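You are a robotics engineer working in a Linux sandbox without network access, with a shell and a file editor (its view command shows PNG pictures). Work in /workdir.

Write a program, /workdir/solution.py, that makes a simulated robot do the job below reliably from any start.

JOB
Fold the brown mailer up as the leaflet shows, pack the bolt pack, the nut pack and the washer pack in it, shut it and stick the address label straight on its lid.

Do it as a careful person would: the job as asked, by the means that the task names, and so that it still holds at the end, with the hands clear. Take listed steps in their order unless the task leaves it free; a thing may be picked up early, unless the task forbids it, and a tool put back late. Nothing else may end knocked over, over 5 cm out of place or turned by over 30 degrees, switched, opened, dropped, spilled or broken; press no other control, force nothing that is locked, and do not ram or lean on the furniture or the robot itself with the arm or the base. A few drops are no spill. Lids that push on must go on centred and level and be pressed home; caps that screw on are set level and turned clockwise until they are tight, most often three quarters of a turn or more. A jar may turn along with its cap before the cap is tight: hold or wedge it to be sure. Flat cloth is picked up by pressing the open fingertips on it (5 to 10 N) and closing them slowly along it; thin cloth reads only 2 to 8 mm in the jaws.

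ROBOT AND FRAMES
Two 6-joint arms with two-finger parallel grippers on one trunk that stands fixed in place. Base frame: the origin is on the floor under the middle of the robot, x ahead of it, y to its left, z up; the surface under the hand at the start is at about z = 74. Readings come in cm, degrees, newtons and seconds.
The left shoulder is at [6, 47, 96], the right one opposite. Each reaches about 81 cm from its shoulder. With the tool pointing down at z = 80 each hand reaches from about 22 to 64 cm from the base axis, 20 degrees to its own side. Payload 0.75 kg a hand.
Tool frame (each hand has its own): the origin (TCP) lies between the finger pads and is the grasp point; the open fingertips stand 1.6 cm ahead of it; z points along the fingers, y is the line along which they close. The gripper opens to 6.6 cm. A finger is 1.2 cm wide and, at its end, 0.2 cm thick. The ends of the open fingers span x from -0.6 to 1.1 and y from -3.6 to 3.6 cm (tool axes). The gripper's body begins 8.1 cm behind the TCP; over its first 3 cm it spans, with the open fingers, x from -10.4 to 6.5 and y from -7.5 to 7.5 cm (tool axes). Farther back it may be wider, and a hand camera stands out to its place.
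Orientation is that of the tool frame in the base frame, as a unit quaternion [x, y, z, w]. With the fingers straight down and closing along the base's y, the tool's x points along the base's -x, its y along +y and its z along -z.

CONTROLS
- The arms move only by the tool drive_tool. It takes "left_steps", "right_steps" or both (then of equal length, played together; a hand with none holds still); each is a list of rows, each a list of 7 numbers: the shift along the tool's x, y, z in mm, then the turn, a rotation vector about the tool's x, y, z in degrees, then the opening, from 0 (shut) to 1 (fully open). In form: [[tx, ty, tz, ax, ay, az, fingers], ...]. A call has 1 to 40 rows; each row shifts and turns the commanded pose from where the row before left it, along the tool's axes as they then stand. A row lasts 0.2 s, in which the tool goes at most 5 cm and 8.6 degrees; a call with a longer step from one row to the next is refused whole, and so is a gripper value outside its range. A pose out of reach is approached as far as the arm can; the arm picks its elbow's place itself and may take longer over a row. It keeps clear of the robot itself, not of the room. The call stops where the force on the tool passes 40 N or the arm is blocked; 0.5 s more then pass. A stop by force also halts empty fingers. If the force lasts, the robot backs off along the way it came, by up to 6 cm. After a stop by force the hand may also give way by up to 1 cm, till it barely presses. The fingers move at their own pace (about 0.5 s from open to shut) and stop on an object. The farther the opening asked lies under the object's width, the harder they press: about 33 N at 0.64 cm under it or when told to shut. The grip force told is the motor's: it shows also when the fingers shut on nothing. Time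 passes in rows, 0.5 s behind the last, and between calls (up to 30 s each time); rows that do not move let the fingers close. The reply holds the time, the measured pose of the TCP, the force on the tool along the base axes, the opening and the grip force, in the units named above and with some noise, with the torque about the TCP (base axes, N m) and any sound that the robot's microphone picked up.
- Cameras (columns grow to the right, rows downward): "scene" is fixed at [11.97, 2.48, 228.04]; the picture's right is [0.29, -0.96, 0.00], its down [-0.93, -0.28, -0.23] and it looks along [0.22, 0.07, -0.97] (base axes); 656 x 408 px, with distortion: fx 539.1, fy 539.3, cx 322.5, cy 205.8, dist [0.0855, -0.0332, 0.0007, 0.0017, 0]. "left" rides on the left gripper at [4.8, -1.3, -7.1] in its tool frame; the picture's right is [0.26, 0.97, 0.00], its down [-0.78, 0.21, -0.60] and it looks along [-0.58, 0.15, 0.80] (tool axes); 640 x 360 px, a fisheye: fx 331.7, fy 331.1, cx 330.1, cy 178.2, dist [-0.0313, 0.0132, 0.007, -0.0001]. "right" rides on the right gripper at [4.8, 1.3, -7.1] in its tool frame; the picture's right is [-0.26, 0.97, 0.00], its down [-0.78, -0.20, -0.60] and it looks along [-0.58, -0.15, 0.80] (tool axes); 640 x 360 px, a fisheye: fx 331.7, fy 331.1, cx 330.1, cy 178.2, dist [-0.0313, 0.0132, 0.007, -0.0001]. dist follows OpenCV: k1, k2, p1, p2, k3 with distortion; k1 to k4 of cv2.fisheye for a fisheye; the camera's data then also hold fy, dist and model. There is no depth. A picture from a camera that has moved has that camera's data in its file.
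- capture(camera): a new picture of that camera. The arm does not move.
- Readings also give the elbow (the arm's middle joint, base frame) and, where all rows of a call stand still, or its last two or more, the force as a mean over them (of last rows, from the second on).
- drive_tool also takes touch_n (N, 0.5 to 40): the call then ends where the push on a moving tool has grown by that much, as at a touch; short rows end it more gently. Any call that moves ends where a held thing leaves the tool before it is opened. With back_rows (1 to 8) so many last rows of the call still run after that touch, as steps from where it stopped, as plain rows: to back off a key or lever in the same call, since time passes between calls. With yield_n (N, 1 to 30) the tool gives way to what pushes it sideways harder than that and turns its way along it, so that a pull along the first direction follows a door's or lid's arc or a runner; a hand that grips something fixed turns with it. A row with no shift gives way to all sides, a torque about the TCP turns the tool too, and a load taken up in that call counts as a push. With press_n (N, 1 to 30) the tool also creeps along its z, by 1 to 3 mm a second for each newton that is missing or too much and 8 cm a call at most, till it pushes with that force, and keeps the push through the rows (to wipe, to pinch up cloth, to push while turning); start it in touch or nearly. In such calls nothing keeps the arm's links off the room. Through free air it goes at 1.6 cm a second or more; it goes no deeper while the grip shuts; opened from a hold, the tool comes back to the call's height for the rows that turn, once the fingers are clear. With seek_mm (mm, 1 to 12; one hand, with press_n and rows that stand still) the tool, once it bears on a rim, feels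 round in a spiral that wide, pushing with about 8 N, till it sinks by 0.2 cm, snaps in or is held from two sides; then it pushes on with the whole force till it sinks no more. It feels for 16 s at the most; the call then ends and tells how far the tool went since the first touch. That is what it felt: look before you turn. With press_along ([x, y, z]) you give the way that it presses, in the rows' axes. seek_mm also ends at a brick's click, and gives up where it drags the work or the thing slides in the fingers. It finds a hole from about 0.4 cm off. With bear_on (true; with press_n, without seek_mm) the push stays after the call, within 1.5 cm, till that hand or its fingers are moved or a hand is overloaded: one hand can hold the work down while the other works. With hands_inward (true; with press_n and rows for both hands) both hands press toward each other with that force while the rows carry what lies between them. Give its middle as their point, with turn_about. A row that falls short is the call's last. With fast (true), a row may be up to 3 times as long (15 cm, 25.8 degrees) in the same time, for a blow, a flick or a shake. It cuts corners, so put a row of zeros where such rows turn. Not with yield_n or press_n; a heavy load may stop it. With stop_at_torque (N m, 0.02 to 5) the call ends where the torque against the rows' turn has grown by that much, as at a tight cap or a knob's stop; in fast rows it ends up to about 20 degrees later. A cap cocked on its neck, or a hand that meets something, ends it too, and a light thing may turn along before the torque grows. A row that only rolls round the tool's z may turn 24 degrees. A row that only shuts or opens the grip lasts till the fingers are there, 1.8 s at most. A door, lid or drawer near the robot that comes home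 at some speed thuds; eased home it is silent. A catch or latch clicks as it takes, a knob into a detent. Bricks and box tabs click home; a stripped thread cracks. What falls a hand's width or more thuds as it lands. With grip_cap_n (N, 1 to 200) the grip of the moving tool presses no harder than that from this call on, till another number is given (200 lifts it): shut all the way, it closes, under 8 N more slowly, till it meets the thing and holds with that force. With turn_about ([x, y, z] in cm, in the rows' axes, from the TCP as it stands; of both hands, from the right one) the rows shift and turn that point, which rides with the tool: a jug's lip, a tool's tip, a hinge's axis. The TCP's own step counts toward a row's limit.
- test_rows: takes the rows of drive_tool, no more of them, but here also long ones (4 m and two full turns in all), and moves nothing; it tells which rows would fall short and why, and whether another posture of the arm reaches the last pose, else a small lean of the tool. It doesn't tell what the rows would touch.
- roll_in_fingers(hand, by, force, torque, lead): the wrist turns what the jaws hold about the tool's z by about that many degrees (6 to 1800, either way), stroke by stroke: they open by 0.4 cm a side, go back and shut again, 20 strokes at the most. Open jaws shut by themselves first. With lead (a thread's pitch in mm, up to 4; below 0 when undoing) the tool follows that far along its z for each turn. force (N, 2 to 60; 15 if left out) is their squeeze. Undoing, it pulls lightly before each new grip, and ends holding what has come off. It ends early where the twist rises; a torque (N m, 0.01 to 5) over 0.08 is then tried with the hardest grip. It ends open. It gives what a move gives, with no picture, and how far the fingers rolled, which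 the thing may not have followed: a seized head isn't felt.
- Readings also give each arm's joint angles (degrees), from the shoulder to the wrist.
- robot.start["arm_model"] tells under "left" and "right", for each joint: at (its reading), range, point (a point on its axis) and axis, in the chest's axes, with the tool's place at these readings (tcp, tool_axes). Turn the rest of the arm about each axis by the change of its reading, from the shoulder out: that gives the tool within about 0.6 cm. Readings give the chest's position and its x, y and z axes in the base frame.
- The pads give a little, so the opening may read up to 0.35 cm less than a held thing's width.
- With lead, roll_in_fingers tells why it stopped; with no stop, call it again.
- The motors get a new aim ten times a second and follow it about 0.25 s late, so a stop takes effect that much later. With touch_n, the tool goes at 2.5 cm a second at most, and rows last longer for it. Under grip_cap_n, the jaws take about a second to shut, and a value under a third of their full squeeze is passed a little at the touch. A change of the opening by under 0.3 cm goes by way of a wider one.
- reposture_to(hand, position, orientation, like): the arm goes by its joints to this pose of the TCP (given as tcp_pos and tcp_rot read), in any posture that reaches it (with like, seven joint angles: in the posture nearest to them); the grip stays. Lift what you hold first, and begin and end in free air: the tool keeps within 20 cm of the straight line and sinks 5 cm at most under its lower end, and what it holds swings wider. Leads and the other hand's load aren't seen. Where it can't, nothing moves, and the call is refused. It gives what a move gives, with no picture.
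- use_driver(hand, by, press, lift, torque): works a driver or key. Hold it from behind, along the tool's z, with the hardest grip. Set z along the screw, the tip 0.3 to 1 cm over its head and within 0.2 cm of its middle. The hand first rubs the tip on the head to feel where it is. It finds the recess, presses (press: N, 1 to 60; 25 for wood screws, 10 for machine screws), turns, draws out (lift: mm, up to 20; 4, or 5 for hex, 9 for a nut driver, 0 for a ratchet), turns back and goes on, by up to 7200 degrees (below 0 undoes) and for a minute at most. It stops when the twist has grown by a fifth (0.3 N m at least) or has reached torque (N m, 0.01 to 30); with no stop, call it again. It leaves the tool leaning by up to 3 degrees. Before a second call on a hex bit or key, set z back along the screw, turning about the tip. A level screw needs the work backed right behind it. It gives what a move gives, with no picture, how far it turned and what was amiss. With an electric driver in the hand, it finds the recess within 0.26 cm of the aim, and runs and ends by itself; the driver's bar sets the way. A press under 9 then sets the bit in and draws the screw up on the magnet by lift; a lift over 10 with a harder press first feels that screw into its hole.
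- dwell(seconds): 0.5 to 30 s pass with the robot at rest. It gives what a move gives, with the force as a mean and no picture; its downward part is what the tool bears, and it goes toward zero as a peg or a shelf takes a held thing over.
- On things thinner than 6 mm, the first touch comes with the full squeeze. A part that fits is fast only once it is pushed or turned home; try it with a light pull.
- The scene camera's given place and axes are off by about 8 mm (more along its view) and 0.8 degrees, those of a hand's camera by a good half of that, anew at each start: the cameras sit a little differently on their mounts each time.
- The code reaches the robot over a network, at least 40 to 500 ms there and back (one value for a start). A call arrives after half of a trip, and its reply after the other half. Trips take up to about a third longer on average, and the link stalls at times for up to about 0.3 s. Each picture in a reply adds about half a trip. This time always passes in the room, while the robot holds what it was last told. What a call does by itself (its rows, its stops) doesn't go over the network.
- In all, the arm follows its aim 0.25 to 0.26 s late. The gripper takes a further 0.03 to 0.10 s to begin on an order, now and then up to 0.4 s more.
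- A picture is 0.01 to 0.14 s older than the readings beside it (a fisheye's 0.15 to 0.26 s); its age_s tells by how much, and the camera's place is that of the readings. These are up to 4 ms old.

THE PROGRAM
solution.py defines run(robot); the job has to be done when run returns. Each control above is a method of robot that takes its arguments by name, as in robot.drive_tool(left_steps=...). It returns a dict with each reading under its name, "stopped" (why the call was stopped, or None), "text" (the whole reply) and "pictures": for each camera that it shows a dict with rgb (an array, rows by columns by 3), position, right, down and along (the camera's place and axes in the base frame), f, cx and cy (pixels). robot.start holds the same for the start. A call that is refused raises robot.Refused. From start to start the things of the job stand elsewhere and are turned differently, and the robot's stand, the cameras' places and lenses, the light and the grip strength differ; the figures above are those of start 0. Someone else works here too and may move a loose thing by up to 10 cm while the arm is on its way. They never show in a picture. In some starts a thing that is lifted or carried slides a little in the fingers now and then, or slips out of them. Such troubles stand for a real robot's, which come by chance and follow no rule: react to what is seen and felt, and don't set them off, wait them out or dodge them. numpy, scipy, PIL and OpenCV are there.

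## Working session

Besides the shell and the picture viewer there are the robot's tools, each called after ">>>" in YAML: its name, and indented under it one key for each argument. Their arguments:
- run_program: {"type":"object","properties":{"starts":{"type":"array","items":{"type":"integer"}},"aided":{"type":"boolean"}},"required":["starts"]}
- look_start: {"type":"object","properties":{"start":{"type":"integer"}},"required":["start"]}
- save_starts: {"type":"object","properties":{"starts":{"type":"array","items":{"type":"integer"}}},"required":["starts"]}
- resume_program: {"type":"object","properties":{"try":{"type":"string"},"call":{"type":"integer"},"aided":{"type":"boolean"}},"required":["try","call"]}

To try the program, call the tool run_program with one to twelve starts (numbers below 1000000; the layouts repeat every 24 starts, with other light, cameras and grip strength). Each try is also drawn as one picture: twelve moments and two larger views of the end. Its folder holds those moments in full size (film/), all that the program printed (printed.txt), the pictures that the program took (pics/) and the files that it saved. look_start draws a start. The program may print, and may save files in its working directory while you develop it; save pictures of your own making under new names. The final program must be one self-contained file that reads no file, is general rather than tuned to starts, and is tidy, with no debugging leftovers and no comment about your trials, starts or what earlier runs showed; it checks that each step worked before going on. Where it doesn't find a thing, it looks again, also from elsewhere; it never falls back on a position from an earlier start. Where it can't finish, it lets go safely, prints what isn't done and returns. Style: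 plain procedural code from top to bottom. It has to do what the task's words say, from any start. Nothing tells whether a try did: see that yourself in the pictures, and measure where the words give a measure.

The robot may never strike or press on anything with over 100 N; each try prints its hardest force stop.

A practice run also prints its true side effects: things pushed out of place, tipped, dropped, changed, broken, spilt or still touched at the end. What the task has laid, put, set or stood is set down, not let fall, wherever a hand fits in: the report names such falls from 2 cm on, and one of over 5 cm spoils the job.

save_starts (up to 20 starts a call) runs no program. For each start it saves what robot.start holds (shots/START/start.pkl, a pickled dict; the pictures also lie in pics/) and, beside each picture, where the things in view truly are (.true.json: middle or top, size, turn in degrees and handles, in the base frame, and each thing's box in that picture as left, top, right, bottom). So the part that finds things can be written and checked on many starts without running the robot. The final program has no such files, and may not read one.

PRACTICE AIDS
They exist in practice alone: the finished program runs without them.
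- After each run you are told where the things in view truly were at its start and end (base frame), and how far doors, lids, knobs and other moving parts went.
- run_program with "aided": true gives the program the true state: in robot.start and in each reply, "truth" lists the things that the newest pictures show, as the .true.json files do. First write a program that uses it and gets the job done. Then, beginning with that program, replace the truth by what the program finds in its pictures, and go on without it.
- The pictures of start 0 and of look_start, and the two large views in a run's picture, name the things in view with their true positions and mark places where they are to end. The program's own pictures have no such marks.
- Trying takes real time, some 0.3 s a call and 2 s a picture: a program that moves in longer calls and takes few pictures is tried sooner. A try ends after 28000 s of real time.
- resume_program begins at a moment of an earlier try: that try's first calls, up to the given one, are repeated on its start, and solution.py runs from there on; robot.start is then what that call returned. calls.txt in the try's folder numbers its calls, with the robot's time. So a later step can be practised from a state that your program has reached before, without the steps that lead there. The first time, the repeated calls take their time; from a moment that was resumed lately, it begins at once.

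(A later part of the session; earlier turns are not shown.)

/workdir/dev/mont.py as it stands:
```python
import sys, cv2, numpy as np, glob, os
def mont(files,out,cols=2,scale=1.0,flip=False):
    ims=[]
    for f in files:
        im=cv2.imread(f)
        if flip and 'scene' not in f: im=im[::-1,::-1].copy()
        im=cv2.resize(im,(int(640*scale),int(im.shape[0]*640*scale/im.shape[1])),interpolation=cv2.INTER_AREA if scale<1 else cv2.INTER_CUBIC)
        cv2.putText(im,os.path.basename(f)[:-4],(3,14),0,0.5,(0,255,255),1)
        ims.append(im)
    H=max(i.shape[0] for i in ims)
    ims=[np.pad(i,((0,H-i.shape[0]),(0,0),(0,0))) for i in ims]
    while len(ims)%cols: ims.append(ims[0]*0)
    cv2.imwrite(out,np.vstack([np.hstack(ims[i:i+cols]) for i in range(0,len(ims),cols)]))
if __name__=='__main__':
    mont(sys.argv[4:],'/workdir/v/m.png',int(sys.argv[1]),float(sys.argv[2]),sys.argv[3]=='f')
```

```bash
cd /workdir && ls src dev && wc -l src/*.py && cat src/65_packs.py && cat dev/e26.py && python3 dev/mont.py 2 1 a runs/060_start20/pics/243_right.png runs/060_start20/pics/248_right.png runs/060_start20/pics/252_right.png runs/060_start20/pics/256_right.png
```

```text
dev:
a1.pkl
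a1.py
a2.py
a3.py
a4.py
cam.py
common.py
devlib.py
dry.py
e1.py
e10.py
e11.py
e12.py
e13.py
e14.py
e15.py
e16.py
e17.py
e18.py
e19.py
e2.py
e20.py
e21.py
e22.py
e23.py
e24.py
e25.py
e26.py
e3.py
e4.py
e5.py
e6.py
e7.py
e8.py
e9.py
flat.py
kin.py
l.sh
lib0.py
mont.py
o.sh
off.py
old_60_fold.txt
old_70_lid_058.py
opt.py
t1.py
t2.py
tmp.py
tmp2.py

src:
00_head.py
10_arm.py
20_cam.py
30_blank.py
40_model.py
50_travel.py
60_fold.py
65_packs.py
70_lid.py
   85 src/00_head.py
  214 src/10_arm.py
   65 src/20_cam.py
  198 src/30_blank.py
  106 src/40_model.py
  133 src/50_travel.py
  270 src/60_fold.py
   58 src/65_packs.py
  120 src/70_lid.py
 1249 total


# ---------------------------------------------------------------- the packs

PACKS = {'washer pack': (5.8, 3.2, 1.8), 'nut pack': (4.8, 4.4, 1.8), 'bolt pack': (7.6, 3.8, 2.0)}
BERTHS = {'washer pack': -3.9, 'nut pack': 3.3, 'bolt pack': -0.6}          # X at which each is set down in the mailer
PACK_LEAN = 22


def pack_grip(name, place, lean, lift=0.0, gap=0.0):
    """The pose in which the jaws hold a pack across its width, leaning back from the way (x, y, yaw) that it points."""
    along = np.array([cosd(place[2]), sind(place[2]), 0])
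    R = frame(sind(lean) * along - cosd(lean) * EZ, np.cross(along, EZ))
    return np.r_[place[:2], world['table'] + PACKS[name][2] - 1.05 + lift] - R @ fingertip(), R, gap, NO_PUSH


def put_in_mailer(name):
    """Carry a pack over the wall and set it down on the mailer's floor."""
    hand, width = 'left', PACKS[name][1]
    axes, origin = mailer_pose()
    berth = np.r_[(origin + axes @ [BERTHS[name], 0.5, 0])[:2], world['place'][2] + 90]
    beside = np.r_[(origin + axes @ [-17, -0.5, 0])[:2], berth[2]]
    for turn in sorted((0, 180), key=lambda turn: abs(wrap(world['packs'][name][2] + turn - berth[2] + 20))):
        place = world['packs'][name] + [0, 0, turn]
        poses = [backed(pack_grip(name, place, PACK_LEAN, 0, FULL_GAP), 5), pack_grip(name, place, PACK_LEAN, 0, FULL_GAP)]
        carried = [pack_grip(name, place, PACK_LEAN, 3), pack_grip(name, beside, PACK_LEAN, 3), pack_grip(name, beside, PACK_LEAN, 6.8),
                   pack_grip(name, berth, PACK_LEAN, 6.8), pack_grip(name, berth, PACK_LEAN, 2.8)]
        if fit_postures(hand, poses + carried):
            break
    approach(hand, poses + carried)
    look(hand)
    move(hand, [raised(poses[1], 1.8)], 6)
    settle(hand, 0.2)
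    move(hand, [poses[1]] + [pack_grip(name, place, PACK_LEAN)] * 4, 4)
    note('gripped', hand)
    move(hand, carried, 9)
    settle(hand, 0.12)
    note('over', hand)
    look(hand); look('right')
    move(hand, [pack_grip(name, berth, PACK_LEAN, CARD)], 3)
    note('down', hand)
    free = pack_grip(name, berth, PACK_LEAN, CARD, width + 0.35)
    move(hand, [free] * 4 + [raised(free, 2.0), backed(raised(free, 3), 7)], 5)
    look('right')


def spread_packs():
    """Open the jaws between the first two packs, to make room for the third."""
    hand, R = 'left', pointing('left', 90, 90 - PACK_LEAN, 0)

    def pose(z, gap):
        return at(R, fingertip(), (BERTHS['bolt pack'], 0.5, z), gap)

    approach(hand, [backed(pose(3, 1.2), 6), pose(1.2, 1.2)])
    move(hand, [pose(2.8, 1.2)], 8)
    settle(hand)
    move(hand, [pose(1.2, gap) for gap in (1.2, 2, 2.6, 3.0, 3.4, 3.8, 4.15, 4.15, 4.15)] + [pose(1.2, 3)] * 2 + [backed(pose(3, 3), 7)], 5)
    look('right')
def main(robot):
    observe(); let_wall_go('right'); observe()
    L = np.array([50.4, -29.4, 81.5])
    for eye in ((-12, -3, 14), (-4, -15, 5), (-14, -6, 3)): watch_base('right', L + eye, L - [2, 0, 3])
    watch('right', (14, -2, 24), (0, 0, -3)); observe(); true_packs()
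    for name in PACKS:
        if name == 'bolt pack': spread_packs(); observe(); packs_in_box()
        put_in_mailer(name); observe(); packs_in_box()
    check('packed')
    go_home('left'); GRIPS['front'] = (42, 4.4, 2.8); grip_upright_wall('right'); observe()
    roll_flap('left'); observe(); check('flap')
    turn_wing('left'); observe(); pinch_wing('left'); observe(); check('wing1')
    let_wall_go('right'); grip_upright_wall('left', 88); observe(); check('swap')
    turn_wing('right'); observe(); pinch_wing('right'); observe(); check('wing2')
    shut_lid('right'); observe(); packs_in_box(); check('shut')
```

View /workdir/v/m.png

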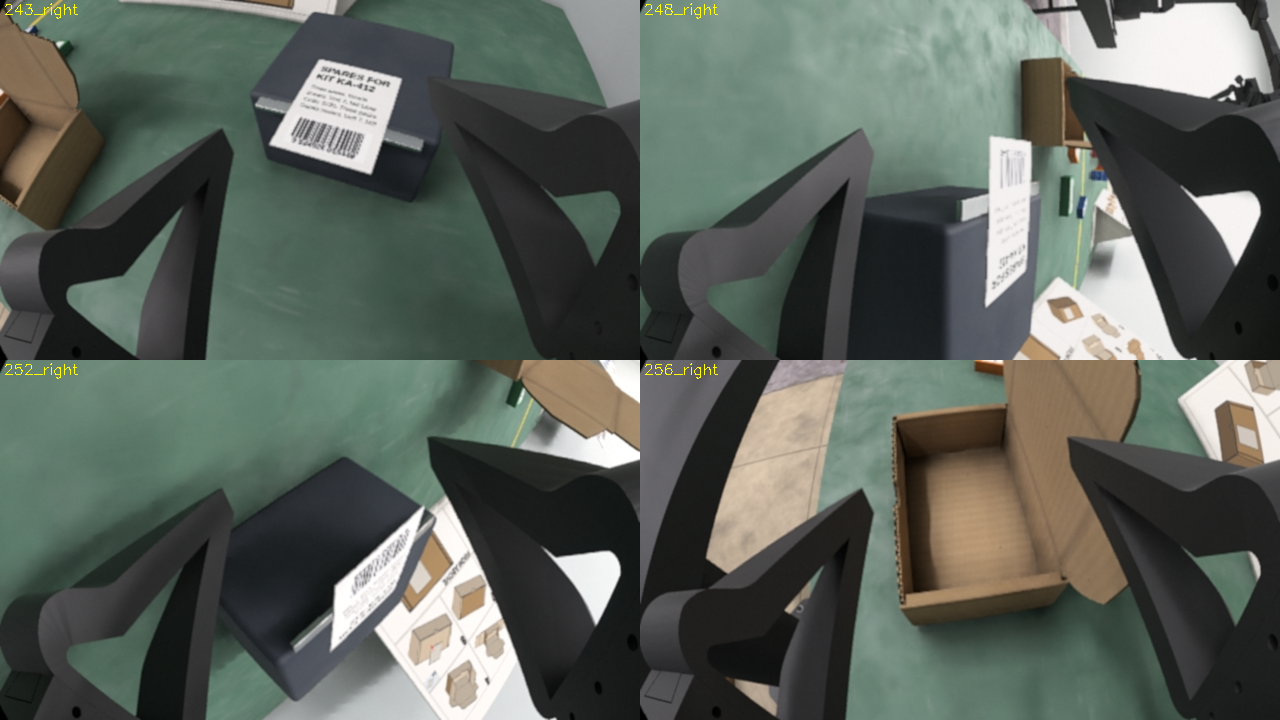

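```bash
cd /workdir && cat src/00_head.py src/10_arm.py src/20_cam.py
```

```text
"""Fold the brown mailer, pack the three packs, shut it and label it.

Lengths are in cm and angles in degrees. The mailer's frame has its origin on the table under the middle
of the mailer's floor, X to the mailer's right, Y toward its lid and Z up.
"""
import re

import cv2
import numpy as np
from scipy.ndimage import distance_transform_edt, map_coordinates
from scipy.spatial.transform import Rotation

HANDS = ('left', 'right')
SIGN = {'left': -1, 'right': 1}
OTHER = {'left': 'right', 'right': 'left'}
JOINTS = [0, 1, 3, 4, 5, 6]
EX, EY, EZ = np.eye(3)
FULL_GAP = 6.6
TIP = 1.7                       # fingertips ahead of the TCP
TIP_X = 0.22                    # middle of a fingertip along the tool's x
FRICTION = np.array([0.14, 0.62, 0.34, 0.06, 0.04, 0.22])     # dead band of each joint
GIVE = np.array([1.0, 0.25, 0.22, 1.5, 0.5, 3.0])             # of each joint per N m of load
SAG = np.array([0.0, 0.17, 0.155, 1.2, 0.4, 0.0])             # of each joint per N m of the arm's weight

world = {}                      # the robot, its last reply and what is known of the things
arms = {}                       # for each hand: its model, its calibration and its commanded pose


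class GiveUp(Exception):
    """A step could not be done."""


# ---------------------------------------------------------------- geometry

def unit(v):
    v = np.asarray(v, float)
    return v / np.linalg.norm(v)


def spin(vector):
    """Rotation matrix of a rotation vector in degrees."""
    return cv2.Rodrigues(np.radians(np.asarray(vector, float)))[0]


def spin_of(matrix):
    return np.degrees(Rotation.from_matrix(matrix).as_rotvec())


def frame(z, y):
    """Axes with this z and with y as near as may be to the one given."""
    z = unit(z)
    y = unit(y - z * (np.asarray(y, float) @ z))
    return np.column_stack([np.cross(y, z), y, z])


def wrap(angle, period=360.0):
    return (angle + period / 2) % period - period / 2


def sind(angle):
    return np.sin(np.radians(angle))


def cosd(angle):
    return np.cos(np.radians(angle))


def robust_fit(misses, x, spread, scales, centre=None, weight=1.0):
    """Gauss-Newton on misses(x), discounting those beyond each scale in turn; x is held near centre by spread."""
    x = np.array(x, float)
    spread = np.asarray(spread, float)
    centre = x.copy() if centre is None else centre
    steps = np.minimum(0.05 * spread, 0.03)
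    for scale in scales:
        now = misses(x)
        J = np.column_stack([(misses(x + step * unit_step) - now) / step for step, unit_step in zip(steps, np.eye(len(x)))])
        change = np.zeros(len(x))
        for _ in range(3):
            weights = weight / scale ** 2 / (1 + ((now + J @ change) / scale) ** 2)
            normal = J.T @ (J * weights[:, None]) + np.diag(spread ** -2.0)
            change = -np.linalg.solve(normal, J.T @ (weights * now) + (x - centre) / spread ** 2)
        x += change
    return x


# ---------------------------------------------------------------- arms

def chain(hand, q):
    """Joint points, joint axes, TCP and tool axes at the joint angles q."""
    arm = arms[hand]
    turn, shift = np.eye(3), np.zeros(3)
    points, axes = [], []
    for point, axis, angle in zip(arm['points'], arm['axes'], q - arm['at']):
        points.append(turn @ point + shift)
        axes.append(turn @ axis)
        step = spin(axis * angle)
        shift = turn @ (point - step @ point) + shift
        turn = turn @ step
    return np.array(points), np.array(axes), turn @ arm['tcp'] + shift, turn @ arm['tool']


def solve(hand, p, R, q):
    """The joint angles near q that give this pose, or None."""
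    q = np.array(q, float)
    for _ in range(60):
        points, axes, now_p, now_R = chain(hand, q)
        error = np.r_[p - now_p, 20 * np.radians(spin_of(R @ now_R.T))]
        if np.linalg.norm(error) < 0.003:
            limits = arms[hand]['limits']
            read = q - arms[hand]['offsets']
            inside = np.all(read > limits[:, 0] + 2) and np.all(read < limits[:, 1] - 2)
            return q if inside and read[2] > 24 else None
        J = np.vstack([np.cross(axes, now_p - points).T, 20 * axes.T])
        step = np.degrees(np.linalg.solve(J.T @ J + 0.05 * np.eye(6), J.T @ error))
        q += step * min(1.0, 20 / (np.abs(step).max() + 1e-9))
    return None


def sag(hand, q):
    """How far each joint hangs past its command under the arm's own weight."""
    points, axes, p, R = chain(hand, q)
    masses = ((0.4 * points[1] + 0.6 * points[2], 0.8, 2), (0.5 * (points[2] + points[4]), 0.75, 3),
              (0.6 * points[4] + 0.4 * p - 1.2 * R[:, 0], 0.75, 6))
    torque = np.zeros(6)
    for centre, mass, count in masses:
        torque[:count] += np.sum(np.cross(centre - points[:count], -0.098 * mass * EZ) * axes[:count], axis=1)
    return SAG * torque


def read_joints(hand):
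    """The joint readings, refined by the finer reading of the TCP."""
    reply = world['reply']
    q = np.array(reply[hand + '_joint angles'], float)[JOINTS]
    points, axes, p, _ = chain(hand, q)
    J = np.radians(np.cross(axes, p - points).T)
    return q + J.T @ np.linalg.solve(J @ J.T + 0.01 * np.eye(3), np.array(reply[hand + '_tcp_pos']) - p)


def joints(hand):
    return read_joints(hand) + arms[hand]['offsets']


def tool_pose(hand):
    """Where the tool truly is."""
    return chain(hand, joints(hand))[2:]


def finger_gap(hand):
    return world['reply'][hand + '_finger_gap']


def set_up_arms(robot):
    world.clear()
    world.update(robot=robot, reply=robot.start, table=74.0)
    chest = np.array(robot.start['chest position'], float)
    chest_axes = np.array(robot.start['chest axes'], float)
    for hand in HANDS:
        model = robot.start['arm_model'][hand]
        axes = np.array(model['axis'], float)[JOINTS] @ chest_axes
        arms[hand] = dict(points=np.array(model['point'], float)[JOINTS] @ chest_axes + chest,
                          axes=axes / np.linalg.norm(axes, axis=1, keepdims=True),
                          at=np.array(model['at'], float)[JOINTS], limits=np.array(model['range'], float)[JOINTS],
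                          tcp=np.array(model['tcp'], float) @ chest_axes + chest,
                          tool=Rotation.from_matrix((np.array(model['tool_axes']) @ chest_axes).T).as_matrix(),
                          offsets=np.zeros(6), mount=np.zeros(6), bias=np.zeros(6), lead=np.zeros(6), opening=1.0,
                          push=np.zeros(3))
        arms[hand]['aim'] = read_joints(hand)
    for hand in HANDS:
        reposture(hand, joints(hand))


def reposture(hand, q):
    """Swing the arm straight through its joints' angles to q."""
    arm = arms[hand]
    lead = np.clip(12 * (q - joints(hand)) * FRICTION, -FRICTION, FRICTION)
    arm.update(command=chain(hand, q - arm['offsets'] + lead - sag(hand, q))[2:], aim=q, bias=np.zeros(6), lead=lead, push=np.zeros(3))
    return anchor([hand])


def anchor(hands):
    """Send the arms to the commanded poses that are on record, so that the record is exact."""
    hands = list(hands)
    for _ in range(8):
        hand = hands.pop(0)
        p, R = arms[hand]['command']
        like = np.insert(arms[hand]['aim'] - arms[hand]['offsets'], 2, 0.0)
        world['reply'] = world['robot'].reposture_to(hand=hand, position=p.tolist(), orientation=Rotation.from_matrix(R).as_quat().tolist(),
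                                                     like=like.tolist())
        if 'left the tool' in (world['reply']['stopped'] or ''):
            hands = [hand, OTHER[hand]]
        elif world['reply']['stopped'] or not hands:
            break
    return take_stock()


def take_stock():
    """After a move that was cut short, guess the commanded poses from the readings. Returns what cut it short."""
    reply = world['reply']
    short = [hand for hand in HANDS if reply['stopped'] or hand + ' hand out of reach' in reply['text']]
    for hand in short:
        q = read_joints(hand)
        arms[hand].update(command=chain(hand, q - sag(hand, q))[2:], aim=joints(hand), lead=np.zeros(6), bias=np.zeros(6),
                          push=np.zeros(3))
    return reply['stopped'] or ('the %s hand fell short' % short[0] if short else None)


def give(hand, q, push):
    """How far past q each joint must be sent for the fingertips to push with this force."""
    points, axes, p, R = chain(hand, q)
    return GIVE * (np.cross(axes, p + TIP * R[:, 2] - points) @ push) / 100


def rows_for(hand, route):
    """Rows that take the hand through these (true joint angles, opening, push), allowing for sag and friction,
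    and the arm's record after each of them."""
    arm = arms[hand]
    rows, states = [], []
    for q, opening, push in route:
        change = q - arm['aim']
        arm['lead'] = np.clip(arm['lead'] + 12 * change * FRICTION, -FRICTION, FRICTION)
        goal_p, goal_R = chain(hand, q - arm['offsets'] + arm['lead'] + arm['bias'] + give(hand, q, push) - sag(hand, q))[2:]
        p, R = arm['command']
        shift, turn = R.T @ (goal_p - p), spin_of(R.T @ goal_R)
        shift *= min(1.0, 4.9 / (np.linalg.norm(shift) + 1e-9))
        turn *= min(1.0, 8.4 / (np.linalg.norm(turn) + 1e-9))
        rows.append([*(10 * shift).tolist(), *turn.tolist(), float(np.clip(opening, 0, 1))])
        arm.update(command=(p + R @ shift, R @ spin(turn)), aim=q, opening=opening, push=push)
        states.append(dict(arm))
    return rows, states


def play(routes, **options):
    """Play a route for one hand or for both. Returns why it was stopped, or None.

    Card that loses touch with a finger ends a call too; the route then goes on, and the caller checks the grip."""
    length = max(len(route) for route in routes.values())
    routes = {hand: route + route[-1:] * (length - len(route)) for hand, route in routes.items()}
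    done = 0
    while done < length:
        played = {hand: rows_for(hand, route[done:done + 40]) for hand, route in routes.items()}
        world['reply'] = world['robot'].drive_tool(**{hand + '_steps': rows for hand, (rows, _) in played.items()}, **options)
        lost = re.search(r'in row (\d+).*left the tool', world['reply']['text'])
        count = int(lost[1]) if lost else 40
        if lost:
            for hand, (_, states) in played.items():
                arms[hand].update(states[min(count, len(states)) - 1])
        trouble = anchor(HANDS) if lost else take_stock()
        if trouble:
            return trouble
        done += count
    return None


def plan(hand, poses, speed=12.0, turn_speed=35.0, start=None):
    """A route along straight lines through the poses (TCP, axes, gap or None, push), at cm/s and degrees/s."""
    q, opening, push = start or standing(hand)
    route = []
    for goal_p, goal_R, gap, goal_push in poses:
        p, R = chain(hand, q)[2:]
        turn = spin_of(R.T @ goal_R)
        first_opening, goal_opening = opening, opening if gap is None else gap / FULL_GAP
        first_push = push
        count = int(np.ceil(max(np.linalg.norm(goal_p - p) / speed, np.linalg.norm(turn) / turn_speed,
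                                np.linalg.norm(goal_push - push) / 20, 0.1) / 0.2 - 0.01))
        for k in np.arange(1, count + 1) / count:
            last, q = q, solve(hand, p + k * (goal_p - p), R @ spin(k * turn), q)
            if q is None or np.abs(q - last).max() > 45:
                raise GiveUp('the %s hand cannot reach %s' % (hand, np.round(goal_p, 1)))
            opening, push = first_opening + k * (goal_opening - first_opening), first_push + k * (goal_push - first_push)
            route.append((q, opening, push))
    return route


def standing(hand):
    return arms[hand]['aim'], arms[hand]['opening'], arms[hand]['push']


def move(hand, poses, speed=12.0, turn_speed=35.0, **options):
    return play({hand: plan(hand, poses, speed, turn_speed)}, **options)


def lag(hand):
    """How far the TCP lies from where it was sent."""
    return tool_pose(hand)[0] - chain(hand, arms[hand]['aim'])[2]


def settle(hand, tolerance=0.12, tries=3):
    """In free air, trim the command until the hand stands where it was sent."""
    arm = arms[hand]
    for _ in range(tries):
        if np.linalg.norm(lag(hand)) < tolerance:
            return
        error = arm['aim'] - joints(hand)
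        lead = np.clip(arm['lead'] + 12 * error * FRICTION, -FRICTION, FRICTION)
        arm['bias'] = np.clip(arm['bias'] + np.where(lead * arm['lead'] > 0, 0.8, 0.4) * error, -2, 2)
        arm['lead'] = lead
        play({hand: [standing(hand)] * 2})


# ---------------------------------------------------------------- cameras

def look(camera):
    """A new picture, with the arm's readings if the camera rides on a hand."""
    picture = dict(world['robot'].capture(camera=camera)['pictures'][camera], camera=camera)
    if camera in HANDS:
        picture['q'] = read_joints(camera)
    return picture


def camera_pose(picture, offsets=None, mount=None):
    """The camera's true place and axes."""
    p = np.array(picture['position'], float)
    R = Rotation.from_matrix(np.column_stack([picture['right'], picture['down'], picture['along']])).as_matrix()
    camera = picture['camera']
    if mount is None:
        mount = arms[camera]['mount'] if camera in HANDS else world.get('scene mount', np.zeros(6))
    p, R = p + R @ mount[:3], R @ spin(mount[3:])
    if camera in HANDS:
        offsets = arms[camera]['offsets'] if offsets is None else offsets
        read_p, read_R = chain(camera, picture['q'])[2:]
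        true_p, true_R = chain(camera, picture['q'] + offsets)[2:]
        turn = true_R @ read_R.T
        p, R = true_p + turn @ (p - read_p), turn @ R
    return p, R


def to_pixels(picture, local):
    """Pixels of points given in the camera's axes."""
    d = picture['dist']
    x, y, z = local[..., 0], local[..., 1], local[..., 2]
    if picture['model'] == 'fisheye':
        r = np.hypot(x, y) + 1e-9
        t = np.minimum(np.arctan2(r, z), 1.5)
        k = t * (1 + t ** 2 * (d[0] + t ** 2 * (d[1] + t ** 2 * (d[2] + t ** 2 * d[3])))) / r
        u, v = x * k, y * k
    else:
        x, y = x / np.maximum(z, 1.0), y / np.maximum(z, 1.0)
        r2 = np.minimum(x * x + y * y, 1.2)
        k = 1 + r2 * (d[0] + r2 * (d[1] + r2 * d[4]))
        u = x * k + 2 * d[2] * x * y + d[3] * (r2 + 2 * x * x)
        v = y * k + d[2] * (r2 + 2 * y * y) + 2 * d[3] * x * y
    return np.stack([u * picture['f'] + picture['cx'], v * picture['fy'] + picture['cy']], axis=-1)


def project(picture, points):
    p, R = camera_pose(picture)
    return to_pixels(picture, (np.asarray(points, float) - p) @ R)


def to_rays(picture, pixels):
    """Unit rays through pixels, in the camera's axes."""
    K = np.array([[picture['f'], 0, picture['cx']], [0, picture['fy'], picture['cy']], [0, 0, 1]])
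    undistort = cv2.fisheye.undistortPoints if picture['model'] == 'fisheye' else cv2.undistortPoints
    flat = undistort(np.asarray(pixels, float).reshape(-1, 1, 2), K, np.array(picture['dist'], float)).reshape(-1, 2)
    rays = np.c_[flat, np.ones(len(flat))]
    return rays / np.linalg.norm(rays, axis=1, keepdims=True)


def on_plane(pose, rays, height):
    """Where a camera's rays meet the level plane at this height."""
    along = rays @ pose[1].T
    return pose[0] + along * ((height - pose[0][2]) / np.minimum(along[:, 2], -0.05))[:, None]
```

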